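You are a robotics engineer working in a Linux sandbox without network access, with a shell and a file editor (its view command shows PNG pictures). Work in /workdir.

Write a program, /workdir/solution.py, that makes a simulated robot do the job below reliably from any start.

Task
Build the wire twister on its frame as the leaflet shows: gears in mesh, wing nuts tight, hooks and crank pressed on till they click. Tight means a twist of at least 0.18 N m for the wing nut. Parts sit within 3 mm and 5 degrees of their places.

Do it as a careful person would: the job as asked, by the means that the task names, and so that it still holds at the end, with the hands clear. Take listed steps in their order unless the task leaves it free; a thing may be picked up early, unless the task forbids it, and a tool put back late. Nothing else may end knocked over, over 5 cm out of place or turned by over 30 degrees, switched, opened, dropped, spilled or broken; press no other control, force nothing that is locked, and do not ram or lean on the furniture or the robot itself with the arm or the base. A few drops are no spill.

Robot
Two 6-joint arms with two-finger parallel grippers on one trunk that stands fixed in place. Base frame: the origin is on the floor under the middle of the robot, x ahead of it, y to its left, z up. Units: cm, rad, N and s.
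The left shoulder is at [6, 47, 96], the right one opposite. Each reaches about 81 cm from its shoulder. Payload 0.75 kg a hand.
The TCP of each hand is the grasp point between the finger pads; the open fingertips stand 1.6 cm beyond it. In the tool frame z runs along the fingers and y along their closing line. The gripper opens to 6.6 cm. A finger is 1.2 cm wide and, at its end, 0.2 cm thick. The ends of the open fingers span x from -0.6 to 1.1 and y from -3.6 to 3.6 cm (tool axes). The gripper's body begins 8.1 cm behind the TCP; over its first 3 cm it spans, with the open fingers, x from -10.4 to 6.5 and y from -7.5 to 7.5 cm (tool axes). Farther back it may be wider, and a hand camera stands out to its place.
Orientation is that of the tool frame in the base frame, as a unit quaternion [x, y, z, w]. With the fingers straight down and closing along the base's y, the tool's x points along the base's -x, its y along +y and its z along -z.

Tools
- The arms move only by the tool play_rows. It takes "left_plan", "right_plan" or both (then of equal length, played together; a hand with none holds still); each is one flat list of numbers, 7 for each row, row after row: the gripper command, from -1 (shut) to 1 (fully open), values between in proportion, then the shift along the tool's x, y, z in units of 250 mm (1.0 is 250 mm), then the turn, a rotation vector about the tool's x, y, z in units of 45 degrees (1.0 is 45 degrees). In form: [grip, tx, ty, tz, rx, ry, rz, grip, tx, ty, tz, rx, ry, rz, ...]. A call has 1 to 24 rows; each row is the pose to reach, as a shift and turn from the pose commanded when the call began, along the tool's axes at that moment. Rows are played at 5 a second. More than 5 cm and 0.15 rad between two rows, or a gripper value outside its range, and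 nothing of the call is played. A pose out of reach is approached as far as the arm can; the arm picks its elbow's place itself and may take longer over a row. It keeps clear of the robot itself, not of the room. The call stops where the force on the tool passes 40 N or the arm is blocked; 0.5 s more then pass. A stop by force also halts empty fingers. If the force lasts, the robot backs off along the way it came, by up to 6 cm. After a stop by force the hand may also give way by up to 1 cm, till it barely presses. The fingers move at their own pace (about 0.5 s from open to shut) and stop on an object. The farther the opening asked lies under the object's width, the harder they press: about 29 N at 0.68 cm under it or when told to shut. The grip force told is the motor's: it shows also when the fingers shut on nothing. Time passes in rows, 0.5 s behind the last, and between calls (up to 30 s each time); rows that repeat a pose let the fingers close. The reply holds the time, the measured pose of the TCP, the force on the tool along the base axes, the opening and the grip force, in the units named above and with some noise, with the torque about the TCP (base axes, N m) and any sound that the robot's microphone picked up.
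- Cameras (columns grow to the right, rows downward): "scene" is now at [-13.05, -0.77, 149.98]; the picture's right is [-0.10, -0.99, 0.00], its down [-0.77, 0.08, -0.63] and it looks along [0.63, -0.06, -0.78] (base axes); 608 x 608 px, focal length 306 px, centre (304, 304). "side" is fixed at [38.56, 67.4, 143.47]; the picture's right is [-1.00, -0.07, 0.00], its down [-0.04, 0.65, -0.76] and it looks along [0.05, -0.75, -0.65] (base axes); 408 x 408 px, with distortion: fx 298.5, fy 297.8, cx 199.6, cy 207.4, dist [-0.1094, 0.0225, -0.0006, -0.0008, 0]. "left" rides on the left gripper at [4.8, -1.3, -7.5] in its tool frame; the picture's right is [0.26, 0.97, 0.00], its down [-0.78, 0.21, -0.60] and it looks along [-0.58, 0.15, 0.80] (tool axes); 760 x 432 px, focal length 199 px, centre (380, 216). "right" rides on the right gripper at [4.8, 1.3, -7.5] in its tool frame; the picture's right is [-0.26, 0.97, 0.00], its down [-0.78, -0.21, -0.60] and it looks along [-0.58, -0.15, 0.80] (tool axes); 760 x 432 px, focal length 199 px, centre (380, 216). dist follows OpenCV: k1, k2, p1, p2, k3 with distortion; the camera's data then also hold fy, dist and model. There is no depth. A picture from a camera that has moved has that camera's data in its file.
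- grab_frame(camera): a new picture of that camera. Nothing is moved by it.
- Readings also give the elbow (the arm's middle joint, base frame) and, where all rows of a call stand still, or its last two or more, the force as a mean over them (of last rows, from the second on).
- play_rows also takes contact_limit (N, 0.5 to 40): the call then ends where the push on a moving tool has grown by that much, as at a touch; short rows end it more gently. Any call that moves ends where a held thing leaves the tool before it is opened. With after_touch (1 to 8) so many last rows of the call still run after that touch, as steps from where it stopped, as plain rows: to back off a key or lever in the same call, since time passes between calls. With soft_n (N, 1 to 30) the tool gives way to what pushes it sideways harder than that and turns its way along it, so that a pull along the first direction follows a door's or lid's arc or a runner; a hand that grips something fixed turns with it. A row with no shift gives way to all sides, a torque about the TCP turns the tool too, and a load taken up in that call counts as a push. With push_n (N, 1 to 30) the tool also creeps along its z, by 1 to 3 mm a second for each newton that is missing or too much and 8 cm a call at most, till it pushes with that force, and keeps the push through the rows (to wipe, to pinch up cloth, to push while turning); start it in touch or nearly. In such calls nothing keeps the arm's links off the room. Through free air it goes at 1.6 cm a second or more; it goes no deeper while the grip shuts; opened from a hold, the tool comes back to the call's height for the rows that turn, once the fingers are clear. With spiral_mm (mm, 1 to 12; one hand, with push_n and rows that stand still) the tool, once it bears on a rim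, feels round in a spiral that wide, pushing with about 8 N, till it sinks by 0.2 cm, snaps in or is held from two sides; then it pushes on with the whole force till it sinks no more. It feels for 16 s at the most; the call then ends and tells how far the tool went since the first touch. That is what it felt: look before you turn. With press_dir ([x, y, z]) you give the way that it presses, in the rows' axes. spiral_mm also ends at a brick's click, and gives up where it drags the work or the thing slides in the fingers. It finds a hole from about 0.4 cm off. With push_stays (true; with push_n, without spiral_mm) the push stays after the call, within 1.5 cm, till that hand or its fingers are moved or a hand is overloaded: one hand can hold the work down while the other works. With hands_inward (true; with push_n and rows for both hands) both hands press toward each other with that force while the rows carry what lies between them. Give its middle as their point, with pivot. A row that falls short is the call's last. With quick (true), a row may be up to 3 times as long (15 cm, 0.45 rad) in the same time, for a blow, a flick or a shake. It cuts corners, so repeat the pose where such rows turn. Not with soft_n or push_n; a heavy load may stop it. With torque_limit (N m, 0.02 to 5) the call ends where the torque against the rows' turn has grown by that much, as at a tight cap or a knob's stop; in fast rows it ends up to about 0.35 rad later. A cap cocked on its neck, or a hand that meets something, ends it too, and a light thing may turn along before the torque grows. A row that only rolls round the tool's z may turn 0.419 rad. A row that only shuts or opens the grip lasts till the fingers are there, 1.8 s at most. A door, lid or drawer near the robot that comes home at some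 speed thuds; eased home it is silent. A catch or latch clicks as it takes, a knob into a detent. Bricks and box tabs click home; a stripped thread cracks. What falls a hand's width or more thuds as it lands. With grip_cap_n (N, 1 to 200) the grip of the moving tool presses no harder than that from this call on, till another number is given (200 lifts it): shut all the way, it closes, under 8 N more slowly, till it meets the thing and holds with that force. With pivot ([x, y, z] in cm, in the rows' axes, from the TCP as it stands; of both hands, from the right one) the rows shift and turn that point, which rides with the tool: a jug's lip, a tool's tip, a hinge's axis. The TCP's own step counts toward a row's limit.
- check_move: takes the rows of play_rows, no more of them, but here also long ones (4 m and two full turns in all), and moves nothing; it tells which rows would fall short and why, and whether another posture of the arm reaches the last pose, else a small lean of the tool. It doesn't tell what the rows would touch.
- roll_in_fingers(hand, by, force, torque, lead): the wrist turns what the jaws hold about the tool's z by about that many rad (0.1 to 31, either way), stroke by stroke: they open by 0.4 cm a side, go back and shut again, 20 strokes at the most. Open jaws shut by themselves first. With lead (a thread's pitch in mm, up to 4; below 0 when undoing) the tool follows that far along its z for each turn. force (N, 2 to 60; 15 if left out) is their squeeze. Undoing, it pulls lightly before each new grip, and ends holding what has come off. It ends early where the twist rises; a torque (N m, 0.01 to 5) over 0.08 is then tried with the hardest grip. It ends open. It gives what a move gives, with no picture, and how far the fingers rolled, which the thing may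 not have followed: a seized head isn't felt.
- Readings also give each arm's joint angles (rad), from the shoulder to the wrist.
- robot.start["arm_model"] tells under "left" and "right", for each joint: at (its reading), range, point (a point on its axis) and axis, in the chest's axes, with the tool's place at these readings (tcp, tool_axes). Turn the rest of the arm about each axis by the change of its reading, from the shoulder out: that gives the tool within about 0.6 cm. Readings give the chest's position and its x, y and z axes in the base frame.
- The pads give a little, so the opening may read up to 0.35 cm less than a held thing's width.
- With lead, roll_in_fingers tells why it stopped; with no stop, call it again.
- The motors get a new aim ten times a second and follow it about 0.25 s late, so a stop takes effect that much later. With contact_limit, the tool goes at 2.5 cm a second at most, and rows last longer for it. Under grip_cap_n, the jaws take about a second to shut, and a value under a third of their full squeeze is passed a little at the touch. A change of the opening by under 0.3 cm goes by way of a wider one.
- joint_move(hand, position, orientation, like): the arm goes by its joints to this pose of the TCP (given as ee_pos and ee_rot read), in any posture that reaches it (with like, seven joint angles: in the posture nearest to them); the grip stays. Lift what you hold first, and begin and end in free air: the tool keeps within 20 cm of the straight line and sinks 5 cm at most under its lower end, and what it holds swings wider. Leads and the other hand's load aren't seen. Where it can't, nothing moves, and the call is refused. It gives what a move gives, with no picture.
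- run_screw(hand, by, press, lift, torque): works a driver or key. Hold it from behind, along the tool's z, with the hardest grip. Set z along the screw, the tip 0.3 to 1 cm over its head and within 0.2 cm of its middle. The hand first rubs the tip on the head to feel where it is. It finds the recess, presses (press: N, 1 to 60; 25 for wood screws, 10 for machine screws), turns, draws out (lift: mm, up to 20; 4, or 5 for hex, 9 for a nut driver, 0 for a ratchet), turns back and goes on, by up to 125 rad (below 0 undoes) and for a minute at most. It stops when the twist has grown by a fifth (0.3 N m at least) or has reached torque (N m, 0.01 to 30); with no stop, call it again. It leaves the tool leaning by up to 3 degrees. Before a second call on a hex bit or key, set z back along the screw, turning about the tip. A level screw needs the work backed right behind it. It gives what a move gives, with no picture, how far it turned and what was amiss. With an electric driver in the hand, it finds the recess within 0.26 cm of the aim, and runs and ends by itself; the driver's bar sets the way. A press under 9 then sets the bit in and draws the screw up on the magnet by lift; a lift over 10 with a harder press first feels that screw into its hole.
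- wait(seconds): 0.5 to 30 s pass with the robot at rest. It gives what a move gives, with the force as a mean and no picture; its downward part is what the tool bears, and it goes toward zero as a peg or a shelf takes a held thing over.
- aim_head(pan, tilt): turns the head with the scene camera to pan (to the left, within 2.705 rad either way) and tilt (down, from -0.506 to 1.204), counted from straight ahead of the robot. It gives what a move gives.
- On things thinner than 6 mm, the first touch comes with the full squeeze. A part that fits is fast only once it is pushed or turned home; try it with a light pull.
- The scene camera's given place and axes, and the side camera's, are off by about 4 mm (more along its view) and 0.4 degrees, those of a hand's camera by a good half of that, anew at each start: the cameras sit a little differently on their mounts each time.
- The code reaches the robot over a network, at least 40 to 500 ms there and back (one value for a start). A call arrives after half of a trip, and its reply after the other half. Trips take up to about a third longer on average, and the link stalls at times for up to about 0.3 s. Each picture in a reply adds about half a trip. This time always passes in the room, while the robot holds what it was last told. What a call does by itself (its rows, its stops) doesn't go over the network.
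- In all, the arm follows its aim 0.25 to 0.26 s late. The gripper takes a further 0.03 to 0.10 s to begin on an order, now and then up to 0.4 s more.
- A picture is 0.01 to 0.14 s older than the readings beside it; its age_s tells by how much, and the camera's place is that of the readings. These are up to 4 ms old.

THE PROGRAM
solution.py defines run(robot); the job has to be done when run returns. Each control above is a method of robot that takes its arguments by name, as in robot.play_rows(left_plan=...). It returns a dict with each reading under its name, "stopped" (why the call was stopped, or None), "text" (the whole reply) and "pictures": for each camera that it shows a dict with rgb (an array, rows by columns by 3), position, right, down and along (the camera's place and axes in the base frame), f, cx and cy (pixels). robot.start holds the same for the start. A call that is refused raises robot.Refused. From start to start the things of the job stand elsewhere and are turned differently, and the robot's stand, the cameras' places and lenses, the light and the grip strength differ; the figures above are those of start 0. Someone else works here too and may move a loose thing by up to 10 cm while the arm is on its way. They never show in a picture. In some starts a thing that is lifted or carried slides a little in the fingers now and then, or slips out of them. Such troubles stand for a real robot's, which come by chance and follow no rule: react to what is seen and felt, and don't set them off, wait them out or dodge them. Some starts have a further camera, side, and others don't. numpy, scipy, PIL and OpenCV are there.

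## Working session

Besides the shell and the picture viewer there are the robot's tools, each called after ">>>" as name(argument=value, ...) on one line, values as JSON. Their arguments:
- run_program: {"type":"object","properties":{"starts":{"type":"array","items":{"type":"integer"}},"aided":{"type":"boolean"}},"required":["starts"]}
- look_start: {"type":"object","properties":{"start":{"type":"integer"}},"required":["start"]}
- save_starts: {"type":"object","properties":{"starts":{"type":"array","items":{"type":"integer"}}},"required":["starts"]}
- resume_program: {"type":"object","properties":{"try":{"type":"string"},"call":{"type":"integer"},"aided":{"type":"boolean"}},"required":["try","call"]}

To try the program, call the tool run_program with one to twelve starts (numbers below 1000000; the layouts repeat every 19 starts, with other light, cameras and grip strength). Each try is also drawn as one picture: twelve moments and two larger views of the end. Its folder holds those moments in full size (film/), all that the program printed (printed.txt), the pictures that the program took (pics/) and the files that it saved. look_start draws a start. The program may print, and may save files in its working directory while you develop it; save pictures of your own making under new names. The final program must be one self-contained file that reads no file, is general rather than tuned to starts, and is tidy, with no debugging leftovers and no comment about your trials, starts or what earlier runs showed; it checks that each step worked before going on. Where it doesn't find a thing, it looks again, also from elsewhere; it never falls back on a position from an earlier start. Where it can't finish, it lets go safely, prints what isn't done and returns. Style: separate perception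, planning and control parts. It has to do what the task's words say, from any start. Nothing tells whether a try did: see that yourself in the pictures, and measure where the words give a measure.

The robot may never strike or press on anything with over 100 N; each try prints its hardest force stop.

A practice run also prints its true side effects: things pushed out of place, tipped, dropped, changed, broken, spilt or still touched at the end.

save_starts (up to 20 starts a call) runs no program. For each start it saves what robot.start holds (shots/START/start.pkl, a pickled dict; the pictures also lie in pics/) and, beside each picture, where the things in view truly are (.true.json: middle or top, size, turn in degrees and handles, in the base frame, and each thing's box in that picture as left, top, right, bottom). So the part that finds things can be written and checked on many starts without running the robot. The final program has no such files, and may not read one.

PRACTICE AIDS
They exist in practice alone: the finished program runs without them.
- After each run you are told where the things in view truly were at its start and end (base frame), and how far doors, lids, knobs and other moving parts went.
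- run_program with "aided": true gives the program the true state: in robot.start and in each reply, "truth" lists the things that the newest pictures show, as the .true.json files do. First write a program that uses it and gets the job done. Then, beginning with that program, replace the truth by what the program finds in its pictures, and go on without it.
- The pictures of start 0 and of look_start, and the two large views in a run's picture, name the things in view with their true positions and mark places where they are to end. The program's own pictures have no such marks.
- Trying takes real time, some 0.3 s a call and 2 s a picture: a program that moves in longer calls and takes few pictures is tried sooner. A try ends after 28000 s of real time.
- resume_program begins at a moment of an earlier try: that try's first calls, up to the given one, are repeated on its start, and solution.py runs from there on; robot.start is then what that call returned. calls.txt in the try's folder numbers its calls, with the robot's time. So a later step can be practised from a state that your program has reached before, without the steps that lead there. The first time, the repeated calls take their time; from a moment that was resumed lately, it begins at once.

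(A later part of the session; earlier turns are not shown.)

```bash
cd /workdir && cat src/d_vision.py src/e_calib.py src/f_search.py
```

```text
# ======================================================================================
# Perception: pictures, and shapes fitted to their edges
# ======================================================================================

def camera_pose(picture):
    left, _, right = np.linalg.svd(np.column_stack([picture["right"], picture["down"], picture["along"]]))
    return pose(picture["position"], left @ right)


class View:
    """A picture, the pose of its camera, and which of its pixels show the room."""

    def __init__(self, picture, camera):
        self.camera = camera
        self.focal, self.centre = picture["f"], np.array([picture["cx"], picture["cy"]])
        self.image = cv2.GaussianBlur(np.asarray(picture["rgb"], np.float32), (0, 0), 0.6)
        self.free = np.zeros(self.image.shape[:2], np.float32)
        self.free[3:-3, 3:-3] = 1
        self._gradients, self.colours = {}, None

    def pixels(self, local):
        """Pixels of points that are given in the camera's axes."""
        return self.focal * local[..., :2] / np.maximum(local[..., 2:], 0.3) + self.centre

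    def project(self, points):
        return self.pixels(apply(inverse(self.camera), points))

    def normals(self, points, tangents):
        """Pixels and unit normals of edge points that are given in the camera's axes."""
        pixels = self.pixels(points)
        along = unit(self.pixels(points + 0.01 * tangents) - pixels)
        return pixels, along[..., ::-1] * [1, -1]

    @staticmethod
    def sample(image, pixels):
        flat = np.clip(pixels.reshape(-1, 2) - 0.5, -9, 9999).astype(np.float32)
        grid = np.resize(flat, (len(flat) // 1024 + 1, 1024, 2))
        values = cv2.remap(image, grid, None, cv2.INTER_LINEAR, borderMode=cv2.BORDER_REPLICATE)
        return values.reshape(-1, *image.shape[2:])[:len(flat)].reshape(pixels.shape[:-1] + image.shape[2:])

    def shows(self, pixels):
        return self.sample(self.free, pixels) > 0.9

    def hide(self, hulls, margin=2):
        """Blanks out convex bodies, given by their corners in the camera's axes."""
        for hull in hulls:
            outline = cv2.convexHull(np.clip(self.pixels(hull), -5000, 5000).round().astype(np.int32))
            cv2.fillConvexPoly(self.free, outline, 0)
            cv2.polylines(self.free, [outline], True, 0, 2 * margin)

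    def edge_evidence(self, pixels, normals, blur=0.0):
        """From -1 to 1: whether edges with these normals pass through these pixels."""
        if blur not in self._gradients:
            dx, dy = (cv2.Sobel(self.image, -1, *order, scale=1 / 8) for order in ((1, 0), (0, 1)))
            tensor = np.dstack([(dx * dx - dy * dy).sum(2), 2 * (dx * dy).sum(2), (dx * dx + dy * dy).sum(2)])
            tensor = cv2.GaussianBlur(tensor, (0, 0), blur) if blur else tensor
            floor = (3 + 0.03 * cv2.blur(self.image.mean(2), (9, 9))) ** 2
            self._gradients[blur] = np.ascontiguousarray(tensor[..., :2] / (tensor[..., 2] + floor)[..., None])
        double = self.sample(self._gradients[blur], pixels)
        nx, ny = normals[..., 0], normals[..., 1]
        return double[..., 0] * (nx * nx - ny * ny) + double[..., 1] * 2 * nx * ny

    def nearest_edges(self, pixels, normals, reach):
        """Along each normal the best edge within reach (px): its pixel, and a weight from 0 to 1."""
        steps = np.arange(-reach - 1, reach + 1.01, 0.5)
        profile = self.sample(self.image, pixels[:, None] + steps[:, None] * normals[:, None])
        slope = np.linalg.norm(profile[:, 2:] - profile[:, :-2], axis=2)
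        before, peak, after = slope[:, :-2], slope[:, 1:-1], slope[:, 2:]
        steps = steps[2:-2]
        merit = np.sqrt(peak) * np.exp(-0.5 * (steps / reach) ** 2) * (peak >= before) * (peak >= after)
        best = np.arange(len(pixels)), merit.argmax(1)
        fraction = (before - after)[best] / np.minimum((before - 2 * peak + after)[best], -1e-6)
        found = pixels + (steps[best[1]] + 0.25 * np.clip(fraction, -1, 1))[:, None] * normals
        weight = (merit[best] > 0) * ramp(self.edge_evidence(found, normals), 0.15, 0.7)
        return found, normals, weight * self.shows(found) * self.shows(pixels)


def seen_contour(shape, placed):
    """The contour of a shape that is placed so in a camera's axes, in those axes."""
    points, tangents = shape.contour(inverse(placed)[:3, 3])
    return apply(placed, points), tangents @ placed[:3, :3].T


def edge_scores(shape, view, place, shifts, blur=0.0, count=400):
    """How well the shape's edges agree with the picture, for each shift (base axes) of its place."""
    to_camera = inverse(view.camera)
    points, tangents = seen_contour(shape, to_camera @ place)
    stride = len(points) // count + 1
    points, tangents = points[::stride], tangents[::stride]
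    pixels, normals = view.normals(points + (shifts @ to_camera[:3, :3].T)[:, None], tangents)
    shown = view.shows(pixels)
    total = np.sum(view.edge_evidence(pixels, normals, blur) * shown, axis=1)
    return total / np.maximum(shown.sum(1), 0.5 * len(points) + 1)


def edge_score(shape, view, place):
    return edge_scores(shape, view, place, np.zeros((1, 3)))[0]


def square_grid(reach, step, axes=np.eye(3)[:2]):
    ticks = np.arange(-int(reach / step), int(reach / step) + 1) * step
    return np.array(list(itertools.product(ticks, repeat=len(axes)))) @ np.array(axes)


def best_place(shape, view, place, shifts, turns=(0,), blur=1.0):
    """The score and pose of the best among these shifts, and these turns about its own z."""
    best = -1, place
    for angle in turns:
        turned = place @ pose(rotation=about_z(angle))
        scores = edge_scores(shape, view, turned, shifts, blur, 160)
        if scores.max() > best[0]:
            best = scores.max(), shifted(turned, shifts[scores.argmax()])
    return best


def fit_edges(sights, placements, spread, start=None, reaches=(3, 2, 1.5), noise=1.0):
    """Fits parameters so that the edges of shapes fall on the edges in pictures.

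    sights lists (shape, view); placements(parameters) gives each one's pose in its camera's axes.
    Each parameter is expected within its spread of zero.
    """
    spread = np.array(spread, float)
    values = np.zeros(len(spread)) if start is None else np.array(start, float)
    for reach in reaches:
        matches = []
        for (shape, view), placed in zip(sights, placements(values)):
            points, tangents = shape.contour(inverse(placed)[:3, 3])
            pixels, normals = view.normals(apply(placed, points), tangents @ placed[:3, :3].T)
            matches.append((view, points) + view.nearest_edges(pixels, normals, reach))

        def misses(trial):
            return np.concatenate([np.sum((view.pixels(apply(placed, points)) - found) * normals, axis=1)
                                   for (view, points, found, normals, _), placed in zip(matches, placements(trial))])

        weights = np.concatenate([match[4] for match in matches]) / noise ** 2
        miss = misses(values)
        slopes = np.column_stack([(misses(values + step) - miss) / 1e-3 for step in np.diag(spread * 1e-3)])
        change = np.zeros(len(spread))
        for tolerance in reach * np.array([0.8, 0.5, 0.3, 0.25, 0.25]):
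            weighted = slopes.T * (weights / (1 + ((miss + slopes @ change) / tolerance) ** 2))
            change = np.linalg.solve(weighted @ slopes + np.eye(len(spread)), -weighted @ miss - values / spread)
        values = values + change * spread
    return values


def fit_place(shape, views, place, spread, reaches=(3, 2, 1.5)):
    """The pose near the given one that suits the pictures; spread is for shift and turn."""
    def placements(change):
        return [inverse(view.camera) @ nudged(place, change) for view in views]
    return nudged(place, fit_edges([(shape, view) for view in views], placements, spread, reaches=reaches))


# ======================================================================================
# Perception: where the hand and its camera truly are
# ======================================================================================

class ArmModel:
    """Turns an arm's readings into true poses. Its errors are found from pictures of the frame."""
    # Joint zeros, yield of three joints under weight, shift and turn of the camera, shift of the base.
    SPREAD = np.r_[[0.01] * 3, [0.05] * 3, 0.01, 0.02, 0.05, [0.3] * 3, [0.005] * 3, [0.15] * 3]

    def __init__(self, side):
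        self.side = side
        self.errors = np.zeros(len(self.SPREAD))
        self.mounts = []

    def correction(self, joints, errors=None):
        """The motion that takes the tool from where it is read to where it is."""
        errors = self.errors if errors is None else errors
        true = joints + errors[:6]
        true[[1, 2, 4]] += errors[6:9] * gravity_levers(joints)[[1, 2, 4]]
        return shifted(forward(self.side, true), errors[15:18]) @ inverse(forward(self.side, joints))

    def mount_error(self, errors=None):
        return nudged(np.eye(4), (self.errors if errors is None else errors)[9:15])

    def mount(self, errors=None):
        """The camera's pose in the tool's axes."""
        first = self.mounts[0]
        mean = nudged(first, np.median([difference(mount, first) for mount in self.mounts], axis=0))
        return mean @ self.mount_error(errors)

    def camera(self, joints, given, errors=None):
        return self.correction(joints, errors) @ given @ self.mount_error(errors)

    def joints_for(self, tool):
        """The joint readings at which the tool truly has this pose."""
        joints = solve_joints(self.side, tool)
        for _ in range(3):
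            joints = solve_joints(self.side, inverse(self.correction(joints)) @ tool)
        return joints


@dataclass
class Shot:
    """A picture from a hand's camera, with the readings that it was taken at."""
    model: ArmModel
    picture: dict
    joints: np.ndarray
    opening: float

    def camera(self, errors=None):
        return self.model.camera(self.joints, camera_pose(self.picture), errors)

    def tool(self):
        return self.camera() @ inverse(self.model.mount())

    def view(self):
        view = View(self.picture, self.camera())
        view.hide([apply(inverse(self.model.mount()), hull) for hull in hand_hulls(self.opening)])
        return view


class Calibration:
    """Fits the errors of both arms, and the pose of the frame, to pictures of the bare frame."""

    def __init__(self, models, frame):
        self.models, self.first_guess, self.frame = models, frame, frame
        self.sightings = []

    def fit_fingers(self, shot):
        """Finds the camera's shift on its mount from where it sees the open fingers."""
        model, shape = shot.model, finger_shape(shot.opening)
        view = View(shot.picture, model.mount())
        _, place = best_place(shape, view, np.eye(4), square_grid(0.75, 0.075, np.eye(3)))
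        place = fit_place(shape, [view], place, [0.3] * 3 + [1e-4] * 3)
        if edge_score(shape, view, place) > 0.6:
            model.errors[9:12] -= view.camera[:3, :3].T @ place[:3, 3]

    def add(self, shot):
        """Takes in a picture if it shows the frame, and brings that arm's errors roughly in line."""
        view = shot.view()
        earlier = [(other, seen) for other, seen in self.sightings if other.model is shot.model]
        reach = 4.5 if len(earlier) < 2 else 2.0
        _, place = best_place(FRAME, view, self.frame, square_grid(reach, 0.2), np.arange(-9, 10, 3) * DEG, 2.0)
        place = fit_place(FRAME, [view], place, [1, 1, 1, 0.05, 0.05, 0.05], (6, 4, 3, 2, 2))
        if edge_score(FRAME, view, place) < 0.65:
            return False
        self.sightings.append((shot, inverse(view.camera) @ place))
        probes, start = ring(5, 0, 4), shot.model.errors.copy()
        spread = ArmModel.SPREAD * np.where(np.arange(len(start)) // 3 == 3, 0.1, 1)
        expected = np.where(np.arange(len(start)) // 3 == 3, start, 0)

        def misses(errors):
            apart = [apply(other.camera(errors) @ seen, probes) - apply(self.frame, probes)
                     for other, seen in earlier + self.sightings[-1:]]
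            return np.r_[np.ravel(apart) / 0.1, (errors - expected) / spread]

        shot.model.errors = least_squares(misses, start, x_scale=spread, max_nfev=8).x
        return True

    def finish(self):
        """Fits everything to all the edges at once; returns the worst agreement of a picture."""
        shots = [shot for shot, _ in self.sightings]
        views = [shot.view() for shot in shots]
        sights = ([(FRAME, view) for view in views]
                  + [(finger_shape(shot.opening), View(shot.picture, np.eye(4))) for shot in shots[::2]])

        def split(values):
            errors = dict(zip(self.models, values[:-4].reshape(len(self.models), -1)))
            return errors, nudged(self.first_guess, np.r_[values[-4:-1], 0, 0, values[-1]])

        def placements(values):
            errors, frame = split(values)
            mounts = {model: inverse(model.mount(errors[model])) for model in self.models}
            return ([inverse(shot.camera(errors[shot.model])) @ frame for shot in shots]
                    + [mounts[shot.model] for shot in shots[::2]])

        spread = np.r_[np.tile(ArmModel.SPREAD, len(self.models)), 1, 1, 0.2, 0.05]
        start = np.concatenate([model.errors for model in self.models] + [np.zeros(4)])
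        errors, self.frame = split(fit_edges(sights, placements, spread, start, (4, 3, 2, 2, 1.5), noise=2.0))
        for model in self.models:
            model.errors = errors[model]
        return min(edge_score(FRAME, shot.view(), self.frame) for shot in shots)


# ======================================================================================
# Perception: finding things
# ======================================================================================

def colour_maps(view):
    """How much each pixel is of each colour, judged against the green of the table."""
    if view.colours is None:
        logs = np.log(view.image + 8)
        warm, cool, light = logs[..., 0] - logs[..., 1], logs[..., 2] - logs[..., 1], logs.mean(2)
        green = (warm < -0.08) & (warm > -0.5) & (np.abs(cool + 0.05) < 0.2) & (light > 3.9) & (view.free > 0)
        usual = [np.median(layer[green]) if green.sum() > 500 else default
                 for layer, default in ((warm, -0.22), (cool, -0.07), (light, 4.9))]
        warm, cool, light = warm - usual[0], cool - usual[1], light - usual[2]
        small = cv2.resize(view.image, None, fx=0.25, fy=0.25, interpolation=cv2.INTER_AREA).astype(np.uint8)
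        ground = np.log(cv2.resize(cv2.medianBlur(small, 21), light.shape[::-1]).astype(np.float32) + 8)
        glare = ramp(view.image[..., 1], 215, 240)
        grey = ramp(warm, 0.06, 0.14) * ramp(-warm, -0.55, -0.4) * ramp(cool, -0.1, 0) * ramp(-cool, -0.45, -0.3)
        view.colours = {
            "blue": ramp(cool - warm, 0.3, 0.6),
            "red": ramp(warm, 0.55, 0.85) * ramp(cool, -0.7, -0.45),
            "yellow": ramp(-cool, 0.22, 0.55) * ramp(warm, 0, 0.12) * ramp(-warm, -0.9, -0.65),
            "black": ramp(-light, 0.35, 0.75) * ramp(-np.abs(warm - 0.15), -0.45, -0.3) * ramp(cool, -0.3, -0.1),
            "white": ramp(light, -0.3, 0) * ramp(warm, 0.05, 0.13) * ramp(cool, -0.06, 0.02) * ramp(-warm, -0.5, -0.35),
            "pale": ramp(light, 0, 0.2) * ramp(warm, 0.05, 0.15) * ramp(cool, -0.45, -0.25),
            "table": ramp(-np.hypot(warm, cool), -0.2, -0.1),
            "steel": (ramp(np.linalg.norm(logs - ground, axis=2) + np.abs(warm), 0.12, 0.4)
                      * ramp(-np.hypot(warm - 0.12, cool - 0.03), -0.45, -0.28))}
        view.colours["black"] = np.maximum(view.colours["black"], grey * ramp(-light, -0.2, 0))
        view.colours["brass"] = np.maximum(view.colours["yellow"], 0.8 * glare)
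    return view.colours


def colour_map(view, name):
    """A colour's map; "not red" and the like stand for any other colour."""
    maps = colour_maps(view)
    return 1 - maps[name[4:]] if name.startswith("not ") else maps[name]


def paint_score(shape, view, place):
    """From 0 to 1: how well the colours suit the shape at this place."""
    score = 1.0
    for name, points in shape.paint.items():
        pixels = view.project(apply(place, points))
        shown = view.shows(pixels)
        score *= np.sum(view.sample(colour_map(view, name), pixels) * shown) / max(shown.sum(), 0.5 * len(shown))
    return score


def paint_map(shape, view, spots):
    """How well the shape's two rings of colour suit, for each spot of a level grid."""
    scores, step = 1.0, spots[1, 0, 0] - spots[0, 0, 0]
    for name, points in list(shape.paint.items())[:2]:
        pixels = view.project(spots + points[0, 2] * UP)
        shown = view.shows(pixels).astype(np.float32)
        cells = np.round(points[:, :2] / step).astype(int)
        kernel = np.zeros((2 * np.abs(cells).max() + 1,) * 2, np.float32)
        np.add.at(kernel, tuple((cells + len(kernel) // 2).T), 1 / len(cells))
        total, share = (cv2.filter2D(layer, -1, kernel) for layer in (view.sample(colour_map(view, name), pixels) * shown, shown))
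        scores = scores * total / np.maximum(share, 0.5)
    return cv2.GaussianBlur(scores, (0, 0), 1.0)


@dataclass
class Find:
    score: float
    place: np.ndarray


def turns_of(shape):
    size = np.abs(np.vstack([points for points, _ in shape.edges])[:, :2]).max()
    count = int(shape.period * size / (0.25 + 0.05 * size)) + 1
    return np.arange(count) * shape.period / count


def rate(shape, view, place, floor=0.0):
    """About 1 where the picture shows the shape at this place; its colours count at least the floor."""
    return max(edge_score(shape, view, place), 0) * np.sqrt(max(paint_score(shape, view, place), floor)) / shape.clarity


def pixel_grid(view, place, reach):
    return square_grid(reach, max(0.1, 1.2 * np.linalg.norm(place[:3, 3] - view.camera[:3, 3]) / view.focal))


def locate(shape, view, place, reach, turns=(0,), floor=0.5):
    """The best upright place of the shape within this reach of the given one, at its height."""
    _, place = best_place(shape, view, place, pixel_grid(view, place, reach), turns)
    place = fit_place(shape, [view], place, [0.3, 0.3, 0.01, 0.002, 0.002, 0.1 if shape.period else 1e-4], (2, 2, 1.5))
    return Find(rate(shape, view, place, floor), place)


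def sight_frame(shape, view, place, reach, swing=6 * DEG):
    """Where the view shows the frame, which is expected at this place and may be off by the reach."""
    spread = [0.15, 0.15, 1e-3, 1e-4, 1e-4, 0.01]
    turns = np.arange(-swing, swing + DEG, 2 * DEG)
    _, afar = best_place(shape, view, place, square_grid(reach, 0.15 + 0.02 * reach), turns, 1.5 + 0.1 * reach)
    near, far = (fit_place(shape, [view], start, spread, (4, 3, 2, 1.5)) for start in (place, afar))
    near, far = (Find(edge_score(shape, view, found), found) for found in (near, far))
    return far if far.score > near.score + 0.06 else near


def sight_held(shape, view, tool, held):
    """Where the view shows a part that the tool held so, and that may have slid between the pads."""
    expected, yaw = tool @ held, 0.03 if shape.period else 1e-4
    near = fit_place(shape, [view], expected, [0.1, 0.1, 0.03, 0.002, 0.002, yaw], (1.5, 1.5))
    slides = square_grid(0.8, 0.07, [np.cross(tool[:3, 1], UP), UP]) - 0.4 * UP
    far = fit_place(shape, [view], best_place(shape, view, expected, slides, blur=0.8)[1],
                    [0.1, 0.1, 0.15, 0.02, 0.02, yaw], (2, 1.5, 1.5))
    near_score, far_score = (edge_score(shape, view, place) for place in (near, far))
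    return Find(far_score, far) if far_score > near_score + 0.15 else Find(near_score, between(expected, near, 0.5))


def bench_grid(height, step):
    return np.stack(np.meshgrid(*(np.arange(*span, step) for span in BENCH), [height], indexing="ij"), -1)[:, :, 0]


def search(shape, view, height, radius, count):
    """Upright things of this shape that stand at this height near the camera, the best first."""
    spots = bench_grid(height, 0.25)
    scores = paint_map(shape, view, spots) * (np.linalg.norm(spots[..., :2] - view.camera[:2, 3], axis=-1) < radius)
    peaks = np.argwhere((scores >= cv2.dilate(scores, np.ones((9, 9)))) & (scores > 0.15))
    hints = []
    for peak in sorted(map(tuple, peaks), key=lambda peak: -scores[peak])[:count + 12]:
        start, core = pose(spots[peak]), shape.core or shape
        score, place = best_place(core, view, start, pixel_grid(view, start, shape.slack), turns_of(core))
        hints.append(Find(score * np.sqrt(scores[peak]), place))
    hints = [hint for hint in distinct(hints)[:count + 1] if hint.score > 0.08]
    return distinct([locate(shape, view, hint.place, 0.3, turns_of(shape) if shape.core else (0,), 0.0) for hint in hints])


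def distinct(finds, gap=1.5):
    kept = []
    for find in sorted(finds, key=lambda find: -find.score):
        if all(spacing(find.place, other.place) > gap for other in kept):
            kept.append(find)
    return kept


def sight_parts(view, bench, kinds):
    """The loose parts of these kinds that the view seems to show."""
    return [Part(kind, find.place, find.score) for kind in kinds
            for find in search(kind.shape, view, bench.table + kind.rest, 32, bench.wanted(kind))
            if find.score > 0.5 and not bench.is_on_frame(find.place)]


def take_stock(sighted, bench):
    """Gives each spot to the kind that suits it best, and keeps as many parts as are wanted."""
    parts = distinct(sighted, 2.2)
    return [part for kind in KINDS for part in [part for part in parts if part.kind is kind][:bench.wanted(kind)]]


def bare_table(view, spots, radius):
    """For each spot on the table, the share of its surroundings that is seen to be bare."""
    pixels = view.project(spots[:, None] + np.vstack([ring(radius * share, 0, 12) for share in (0.25, 0.6, 1)]))
    return np.mean((view.sample(colour_maps(view)["table"], pixels) > 0.5) & view.shows(pixels), axis=1)
```

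```bash
cd /workdir && cat src/g_planning.py src/h_control.py
```

```text
# ======================================================================================
# Planning: which hand holds a part, and how
# ======================================================================================

SPARE_OPENING = 1.3
FORK_HEIGHT = 0.8
FORK_PLAY = 48 * DEG  # the roll from square to a wing nut's wings till the fingers meet them
TIGHT = 0.25  # N m, well over what is asked
GRIPPER_BODY = np.array([(x, y, -8.1) for x in (-10.4, -5, 0, 3) for y in np.linspace(-7.5, 7.5, 9)]
                        + [(6.5, y, -8.1) for y in np.linspace(-3.5, 3.5, 5)])
FINGER_SKIN = np.array([a + (b - a) * share for hull in FINGER_HULLS[:2] for a, b in itertools.combinations(hull, 2)
                        for share in (0, 0.25, 0.5, 0.75, 1)])
FINGER_SKIN = np.unique(np.round(FINGER_SKIN / 0.2), axis=0) * 0.2


def posture_cost(model, tool):
    """Nothing for an easy posture, more near a limit or a straight wrist, infinite out of reach."""
    joints = model.joints_for(tool)
    room = min((joints[2] - 0.53) / 0.2, (1.2 - joints[1]) / 0.08, (joints[4] - 0.2) / 0.25,
               (1.75 - joints[4]) / 0.2, (1.9 - abs(joints[3])) / 0.6, (2.8 - abs(joints[5])) / 0.5)
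    return np.inf if room < 0 else (1 - min(room, 1)) ** 2


def pillars_of(parts):
    """Rows of x, y, radius and top of the upright cylinders that these parts fill."""
    rows = [np.r_[apply(part.place, (x, y, 0))[:2], radius, part.place[2, 3] + height]
            for part in parts for x, y, radius, height in part.kind.pillars]
    return np.reshape(rows, (-1, 4))


def clearance(tool, opening, pillars):
    """The least distance between the hand and these cylinders."""
    pillars = pillars[np.linalg.norm(pillars[:, :2] - tool[:2, 3], axis=1) < 16 + pillars[:, 2]]
    if not len(pillars):
        return np.inf
    points = apply(tool, np.vstack(on_fingers(FINGER_SKIN, opening) + [GRIPPER_BODY]))
    points = points[points[:, 2] < pillars[:, 3].max() + 2, None]
    beside = np.linalg.norm(points[..., :2] - pillars[:, :2], axis=-1) - pillars[:, 2]
    return np.maximum(beside, points[..., 2] - pillars[:, 3]).min(initial=np.inf)


def grasp_pose(kind, position, azimuth, tilt):
    """The tool's pose with the pads on the axis of an upright part that stands at this position."""
    rotation = hand_rotation(azimuth, tilt)
    lowest = FINGER_TIP[1]
    on_axis = FINGER_TIP[:2].mean(0) + [0.3 * np.sin(tilt), 0, 0]
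    offset = np.r_[-(rotation @ on_axis)[:2], kind.tips - (rotation @ lowest)[2]]
    return pose(position + offset, rotation)


def grasp_cost(model, kind, position, azimuth, tilt, pillars):
    tool = grasp_pose(kind, position, azimuth, tilt)
    cost = posture_cost(model, tool)
    if np.isfinite(cost):
        cost = max(cost, posture_cost(model, raised(tool, 6)))
    if not np.isfinite(cost):
        return cost
    room = clearance(tool, kind.width + SPARE_OPENING, pillars)
    return np.inf if room < 0.15 else cost + 2 * (1 - min(room, 1)) ** 2 + 0.1 * wrap(azimuth - bearing(model.side, position)) ** 2


def azimuth_pairs(side, part, goal, keyed):
    """Azimuths of the hand where it takes the part, and where it sets it down (turned as the goal, if keyed)."""
    kind, here, there = part.kind, bearing(side, part.place[:3, 3]), bearing(side, goal[:3, 3])
    if kind.sideways is None:
        picks = here + np.arange(-90, 91, 10) * DEG
    else:
        along = here + wrap(yaw_of(part.place) + kind.facing - here, np.pi)
        picks = np.unique(np.add.outer(along + np.pi * np.arange(-1, 2), kind.sideways * np.arange(-1, 2)))
    for pick in picks[np.abs(picks - here) < 125 * DEG]:
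        places = there + np.arange(-60, 61, 10) * DEG
        if keyed:
            period = kind.shape.period
            places = there + wrap(pick + yaw_of(goal) - yaw_of(part.place) - there, period) + period * np.arange(-2, 3)
        yield from ((pick, place) for place in places[np.abs(places - there) < 125 * DEG])


@dataclass
class Transfer:
    part: Part
    side: str
    tilt: float
    pick_azimuth: float
    place_azimuth: float
    cost: float


def plan_transfer(model, part, goal, pillars, keyed, swing):
    """The cheapest way for this arm to bring the part to the goal, and to turn it there by the swing."""
    @functools.cache
    def rounded_cost(at_goal, degrees, tilt):
        return grasp_cost(model, part.kind, (goal if at_goal else part.place)[:3, 3], degrees * DEG, tilt, pillars)

    def cost(at_goal, azimuth, tilt):
        return rounded_cost(at_goal, 2 * round(azimuth / (2 * DEG)), tilt)

    best, pairs = None, list(azimuth_pairs(model.side, part, goal, keyed))
    for tilt in np.arange(0, 46, 3) * DEG:
        for pick, place in pairs:
            limit, total = best.cost if best else np.inf, 2.5 * tilt ** 2
            if total < limit:
                total += max(cost(True, place, tilt), cost(True, place - swing, tilt))
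            if total < limit:
                total += cost(False, pick, tilt)
            if total < limit:
                best = Transfer(part, model.side, tilt, pick, place, total)
    return best


def fork_pose(position, azimuth, tilt, roll):
    """The tool's pose with its fingertips on either side of a wing nut's hub, rolled clockwise by so much."""
    leaning = hand_rotation(azimuth, tilt)
    rotation = leaning @ about_z(roll)
    between_tips = position + FORK_HEIGHT * UP - 0.6 * np.sin(tilt) * leaning[:, 0]
    return pose(between_tips - rotation @ FINGER_TIP[:2].mean(0), rotation)


def fork_tilt(model, position, limit):
    """The least tilt at which this arm works at ease on a wing nut, or None."""
    for tilt in np.arange(0, limit + DEG, 3 * DEG):
        if posture_cost(model, fork_pose(position, bearing(model.side, position), tilt, 0)) == 0:
            return tilt
    return None


def viewing_pose(model, target, rotation, distance):
    """A pose from which the camera sees the target just below the fingertips, drawn in till in reach."""
    camera = model.mount()
    ray = camera[:3, :3] @ unit(np.array([0, -0.33, 1]))
    tool = pose(target - rotation @ (camera[:3, 3] + distance * ray), rotation)
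    inward = unit(np.r_[(SHOULDERS[model.side] - target)[:2], 0])
    for _ in range(30):
        joints = model.joints_for(tool)
        if joints[2] > 0.55 and joints[1] < 1.19:
            break
        tool = shifted(tool, 0.6 * inward)
    return tool


class Bench:
    """What is known of the frame, of the parts on it (placed in its axes) and of the loose parts."""

    def __init__(self):
        self.frame, self.table = None, TABLE_HEIGHT
        self.loose, self.built = [], {}

    def stock(self, kind):
        return [part for part in self.loose if part.kind is kind]

    def wanted(self, kind):
        return kind.count - sum(slot.kind is kind for slot in self.built)

    def fitted(self, kind):
        return next(part for part in self.built.values() if part.kind is kind)

    def shape(self):
        return assembly_shape(self.built.values())

    def is_on_frame(self, place):
        x, y, _ = (inverse(self.frame) @ place)[:3, 3]
        return abs(x) < 7.5 and abs(y + 1.5) < 9.7

    def seat(self, slot):
        """The place of the slot's part in the frame's axes; a gear is turned to mesh with the large one."""
        yaw = 0.0
        if slot.kind in (SMALL_GEARS, CRANK_GEARS):
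            toward = np.arctan2(slot.spot[1], slot.spot[0])
            phase = (yaw_of(self.fitted(LARGE_GEARS).place) - toward) / LARGE_GEAR.period
            yaw = toward + np.pi + (0.5 - phase) * slot.kind.shape.period
        return pose((*slot.spot, slot.height), about_z(yaw))

    def pillars(self, *clear):
        """The cylinders that all known things fill, but for those at these places."""
        studs = [np.r_[apply(self.frame, (x, y, 0))[:2], 0.4, self.frame[2, 3] + STUD_HEIGHT] for x, y in STUDS.values()]
        parts = self.loose + [Part(part.kind, self.frame @ part.place) for part in self.built.values()]
        pillars = np.vstack(studs + [pillars_of([part for part in parts
                                                 if all(spacing(part.place, place) > 0.5 for place in clear)])])
        return pillars[[all(np.linalg.norm(row[:2] - place[:2, 3]) > 0.5 for place in clear) for row in pillars]]

    def safe_height(self):
        """For the TCP: over everything, with a part hanging below it."""
        return self.pillars()[:, 3].max() + 6.5

    def plan(self, models, parts, goal, keyed, swing=0.0):
        """The cheapest transfer of one of these parts to the goal by one of these arms, or None."""
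        options = [plan_transfer(model, part, goal, self.pillars(part.place, goal), keyed, swing)
                   for part in parts for model in models]
        return min(filter(None, options), key=lambda option: option.cost, default=None)


# ======================================================================================
# Control: one soft arm
# ======================================================================================

def between(start, end, share):
    return nudged(start, share * difference(end, start))


def straight(start, end, step=2.5):
    """Poses along a straight line, the last steps shorter."""
    change = difference(end, start)
    count = int(max(np.linalg.norm(change[:3]) / step, np.linalg.norm(change[3:]) / 0.09)) + 1
    return [nudged(start, share * change) for share in eased(count)]


def eased(count):
    return np.r_[np.arange(1, count), count - 0.3, count] / count


class Arm:
    """Moves the true tool along given poses, making up for the sag and friction of the joints."""
    SAG = np.array([0, 0.045, 0.022, 0.025, 0.025, 0])  # rad for each metre of gravity lever
    FRICTION = np.array([0.002, 0.004, 0.0075, 0.0025, 0.003, 0.0025])  # rad of lag
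    LOAD_FRICTION = np.array([0, 0.022, 0, 0, 0, 0])  # more lag for each metre of gravity lever
    STIFFNESS = np.array([75, 280, 300, 65, 70, 30])  # N m / rad
    MAX_ROWS = 24

    def __init__(self, robot, side):
        self.robot, self.side = robot, side
        self.model = ArmModel(side)
        self.grip = FULL_OPENING
        self.clicked = False
        self.extra_lag = np.zeros((2, 6))  # learnt, for each joint turning up and turning down
        self.take_in(robot.start)
        self.lose_aim()
        self.model.mounts.append(inverse(self.read) @ camera_pose(robot.start["pictures"][side]))

    def take_in(self, reply):
        self.reply = reply
        self.joints = np.array(reply[f"{self.side}_joint angles"])[[0, 1, 3, 4, 5, 6]] * JOINT_SIGNS[self.side]
        self.read = pose(reply[f"{self.side}_ee_pos"], Rotation.from_quat(reply[f"{self.side}_ee_rot"]).as_matrix())
        self.opening = reply[f"{self.side}_opening"]
        self.force = np.array(reply.get(f"{self.side}_mean force", reply[f"{self.side}_ft_force"]))
        self.clicked |= "snap" in reply["text"] or "click" in reply["text"]
        if reply["stopped"] or "out of reach" in reply["text"]:
            self.lose_aim()

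    def lose_aim(self):
        """The commanded pose is kept by dead reckoning; after a stop it can only be guessed."""
        self.aim, self.aim_is_known = self.aim_for(solve_joints(self.side, self.read)), False

    @property
    def tool(self):
        return self.model.correction(self.joints) @ self.read

    def shoot(self):
        picture = self.robot.grab_frame(camera=self.side)["pictures"][self.side]
        if len(self.model.mounts) < 8:
            self.model.mounts.append(inverse(self.read) @ camera_pose(picture))
        return Shot(self.model, picture, self.joints, self.opening)

    def aim_for(self, joints, heading=np.zeros(6), push=None):
        """The pose to command so that joints that turn this way come to these readings and push so."""
        levers = gravity_levers(joints)
        lag = self.FRICTION + self.LOAD_FRICTION * np.abs(levers) + np.where(heading > 0, *self.extra_lag)
        aim = joints - self.SAG * levers + heading * lag
        if push is not None:
            aim = aim + jacobian(joints)[:3].T @ push / 100 / self.STIFFNESS
        return forward(self.side, aim)

    def play(self, aims, **options):
        """Commands these poses, five a second, with further ones where a step is too long."""
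        rows, last = [], self.aim
        for aim in aims:
            change = difference(aim, last)
            count = int(max(np.linalg.norm(change[:3]) / 4.8, np.linalg.norm(change[3:]) / 0.145)) + 1
            rows += [nudged(last, change * (k + 1) / count) for k in range(count)]
            last = aim
        for first in range(0, len(rows), self.MAX_ROWS):
            chunk, plan = rows[first:first + self.MAX_ROWS], []
            for row in chunk:
                step = inverse(self.aim) @ row
                plan += [2 * self.grip / FULL_OPENING - 1, *(step[:3, 3] / 25), *(turn_vector(step) / (np.pi / 4))]
            reply = self.robot.play_rows(**{f"{self.side}_plan": [float(value) for value in plan]}, **options)
            self.aim = chunk[-1]
            self.take_in(reply)
            if reply["stopped"]:
                return False
        return True

    def trace(self, path, pushes=None, dwell=2, **options):
        """Follows a list of joint readings. Without pushes the joints are left relaxed at its end."""
        aims, heading, last = [], np.zeros(6), solve_joints(self.side, self.read)
        for index, joints in enumerate(path):
            heading = np.clip(heading + (joints - last) / 0.001, -1, 1)
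            aims.append(self.aim_for(joints, heading, None if pushes is None else pushes[index]))
            last = joints
        aims += aims[-1:] * dwell
        if pushes is None:
            aims.append(self.aim_for(last))
        return self.play(aims, **options), heading

    def move(self, *goals, step=2.5, **options):
        """Goes through these true poses on straight lines."""
        poses = [tool for start, end in zip((self.tool,) + goals, goals) for tool in straight(start, end, step)]
        return self.trace([self.model.joints_for(tool) for tool in poses], **options)[0]

    def travel(self, goal, height):
        """Goes up to the given height, across by the joints, and down to the goal."""
        up, over = (raised(tool, max(0, height - tool[2, 3])) for tool in (self.tool, goal))
        if not self.aim_is_known:
            self.move(raised(up, 2))
            self.jump(raised(up, 4))
            up = self.tool
        path = [self.model.joints_for(tool) for tool in straight(self.tool, up)]
        start, end = path[-1], self.model.joints_for(over)
        count = int(max(np.linalg.norm(difference(over, up)[:3]) / 3.5, np.abs(end - start).max() / 0.11)) + 1
        for share in eased(count):
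            joints = start + share * (end - start)
            tool = self.model.correction(joints) @ forward(self.side, joints)
            if tool[2, 3] < height - 0.3:
                joints = self.model.joints_for(raised(tool, height - tool[2, 3]))
            path.append(joints)
        path += [self.model.joints_for(tool) for tool in straight(over, goal)]
        if not self.trace(path)[0]:
            raise Setback(f"the {self.side} arm was stopped on its way")

    def jump(self, goal):
        """Goes to a pose in free air by the robot's own joint move, which also resets the aim."""
        aim = self.aim_for(self.model.joints_for(goal))
        like = np.insert(solve_joints(self.side, aim) * JOINT_SIGNS[self.side], 2, 0)
        reply = self.robot.joint_move(hand=self.side, position=aim[:3, 3].tolist(), like=like.tolist(),
                                      orientation=Rotation.from_matrix(aim[:3, :3]).as_quat().tolist())
        self.aim, self.aim_is_known = aim, True
        self.take_in(reply)

    def miss(self, goal):
        return difference(goal, self.tool)

    def height_over(self, goal):
        return -self.miss(goal)[2]

    def settle(self, goal, level=0.08, height=0.2, tries=4):
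        """Steps toward a pose close by till the tool is within these distances of it."""
        for tried in range(tries + 1):
            miss = self.miss(goal)
            if np.linalg.norm(miss[:2]) < level and abs(miss[2]) < height and np.linalg.norm(miss[3:]) < 0.8 * DEG:
                return True
            if tried == tries:
                break
            start, target = solve_joints(self.side, self.read), self.model.joints_for(goal)
            count = int(np.linalg.norm(miss[:3]) / 0.7) + 1
            free, heading = self.trace([start + share * (target - start) for share in eased(count)])
            if not free:
                return False
            short = (target - solve_joints(self.side, self.read)) * heading
            for row, sign in enumerate((1, -1)):
                self.extra_lag[row] += 0.2 * np.clip(short, -0.006, 0.006) * (heading * sign > 0.5)
            self.extra_lag = np.clip(self.extra_lag, -0.01, 0.012)
        return False

    def lower(self, goal, force, step=0.25, dwell=3):
        """Goes slowly to a pose below, and ends pressing down with this force."""
        path = [self.model.joints_for(tool) for tool in straight(self.tool, goal, step)]
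        rise = np.arange(1, int(force / 2.5) + 2)
        pushes = [0 * UP] * len(path) + [-force * UP * share for share in rise / rise[-1]]
        return self.trace(path + path[-1:] * len(rise), pushes, dwell)[0]

    def wiggle(self, middle, radius, force, twist=0.0, pivot=None):
        """Rubs round a pose while pressing down, and turns to and fro about an upright through the pivot."""
        pivot = middle[:3, 3] if pivot is None else pivot
        path, pushes = [], []
        for index in range(1, 19):
            share, along = min(index / 2, 1, (18 - index) / 2), about_z(index * np.pi / 4)
            swung = spun(middle, pivot, twist * np.sin(index * np.pi / 9))
            path.append(self.model.joints_for(shifted(swung, share * radius * along[:, 0])))
            pushes.append(force * (0.3 * share * along[:, 1] - UP))
        return self.trace(path, pushes)[0]

    def drag(self, goal):
        """Draws what the hand holds over the table, and learns the push that this takes."""
        start, push = self.tool, 7 * unit(self.miss(goal)[:3] * (1, 1, 0))
        stages = [between(start, goal, share) for share in eased(int(spacing(start, goal) / 3) + 1)]
        pushed = 0 * push
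        for stage in stages + [goal] * 3:
            if spacing(self.tool, goal) < 0.7:
                break
            path = [self.model.joints_for(tool) for tool in straight(self.tool, stage, 0.5)]
            if not self.trace(path, np.linspace(pushed, push, len(path) + 1)[1:], dwell=3)[0]:
                break
            note("drawn", self.miss(stage), push, self.opening)
            pushed, push = push, push + 1.2 * self.miss(stage)[:3] * (1, 1, 0)
            if np.linalg.norm(push) > 20:
                break
        self.relax()

    def relax(self):
        self.trace([solve_joints(self.side, self.read)], dwell=0)

    def set_grip(self, opening):
        self.grip = float(np.clip(opening, 0, FULL_OPENING))
        self.play([self.aim] * 2)
```

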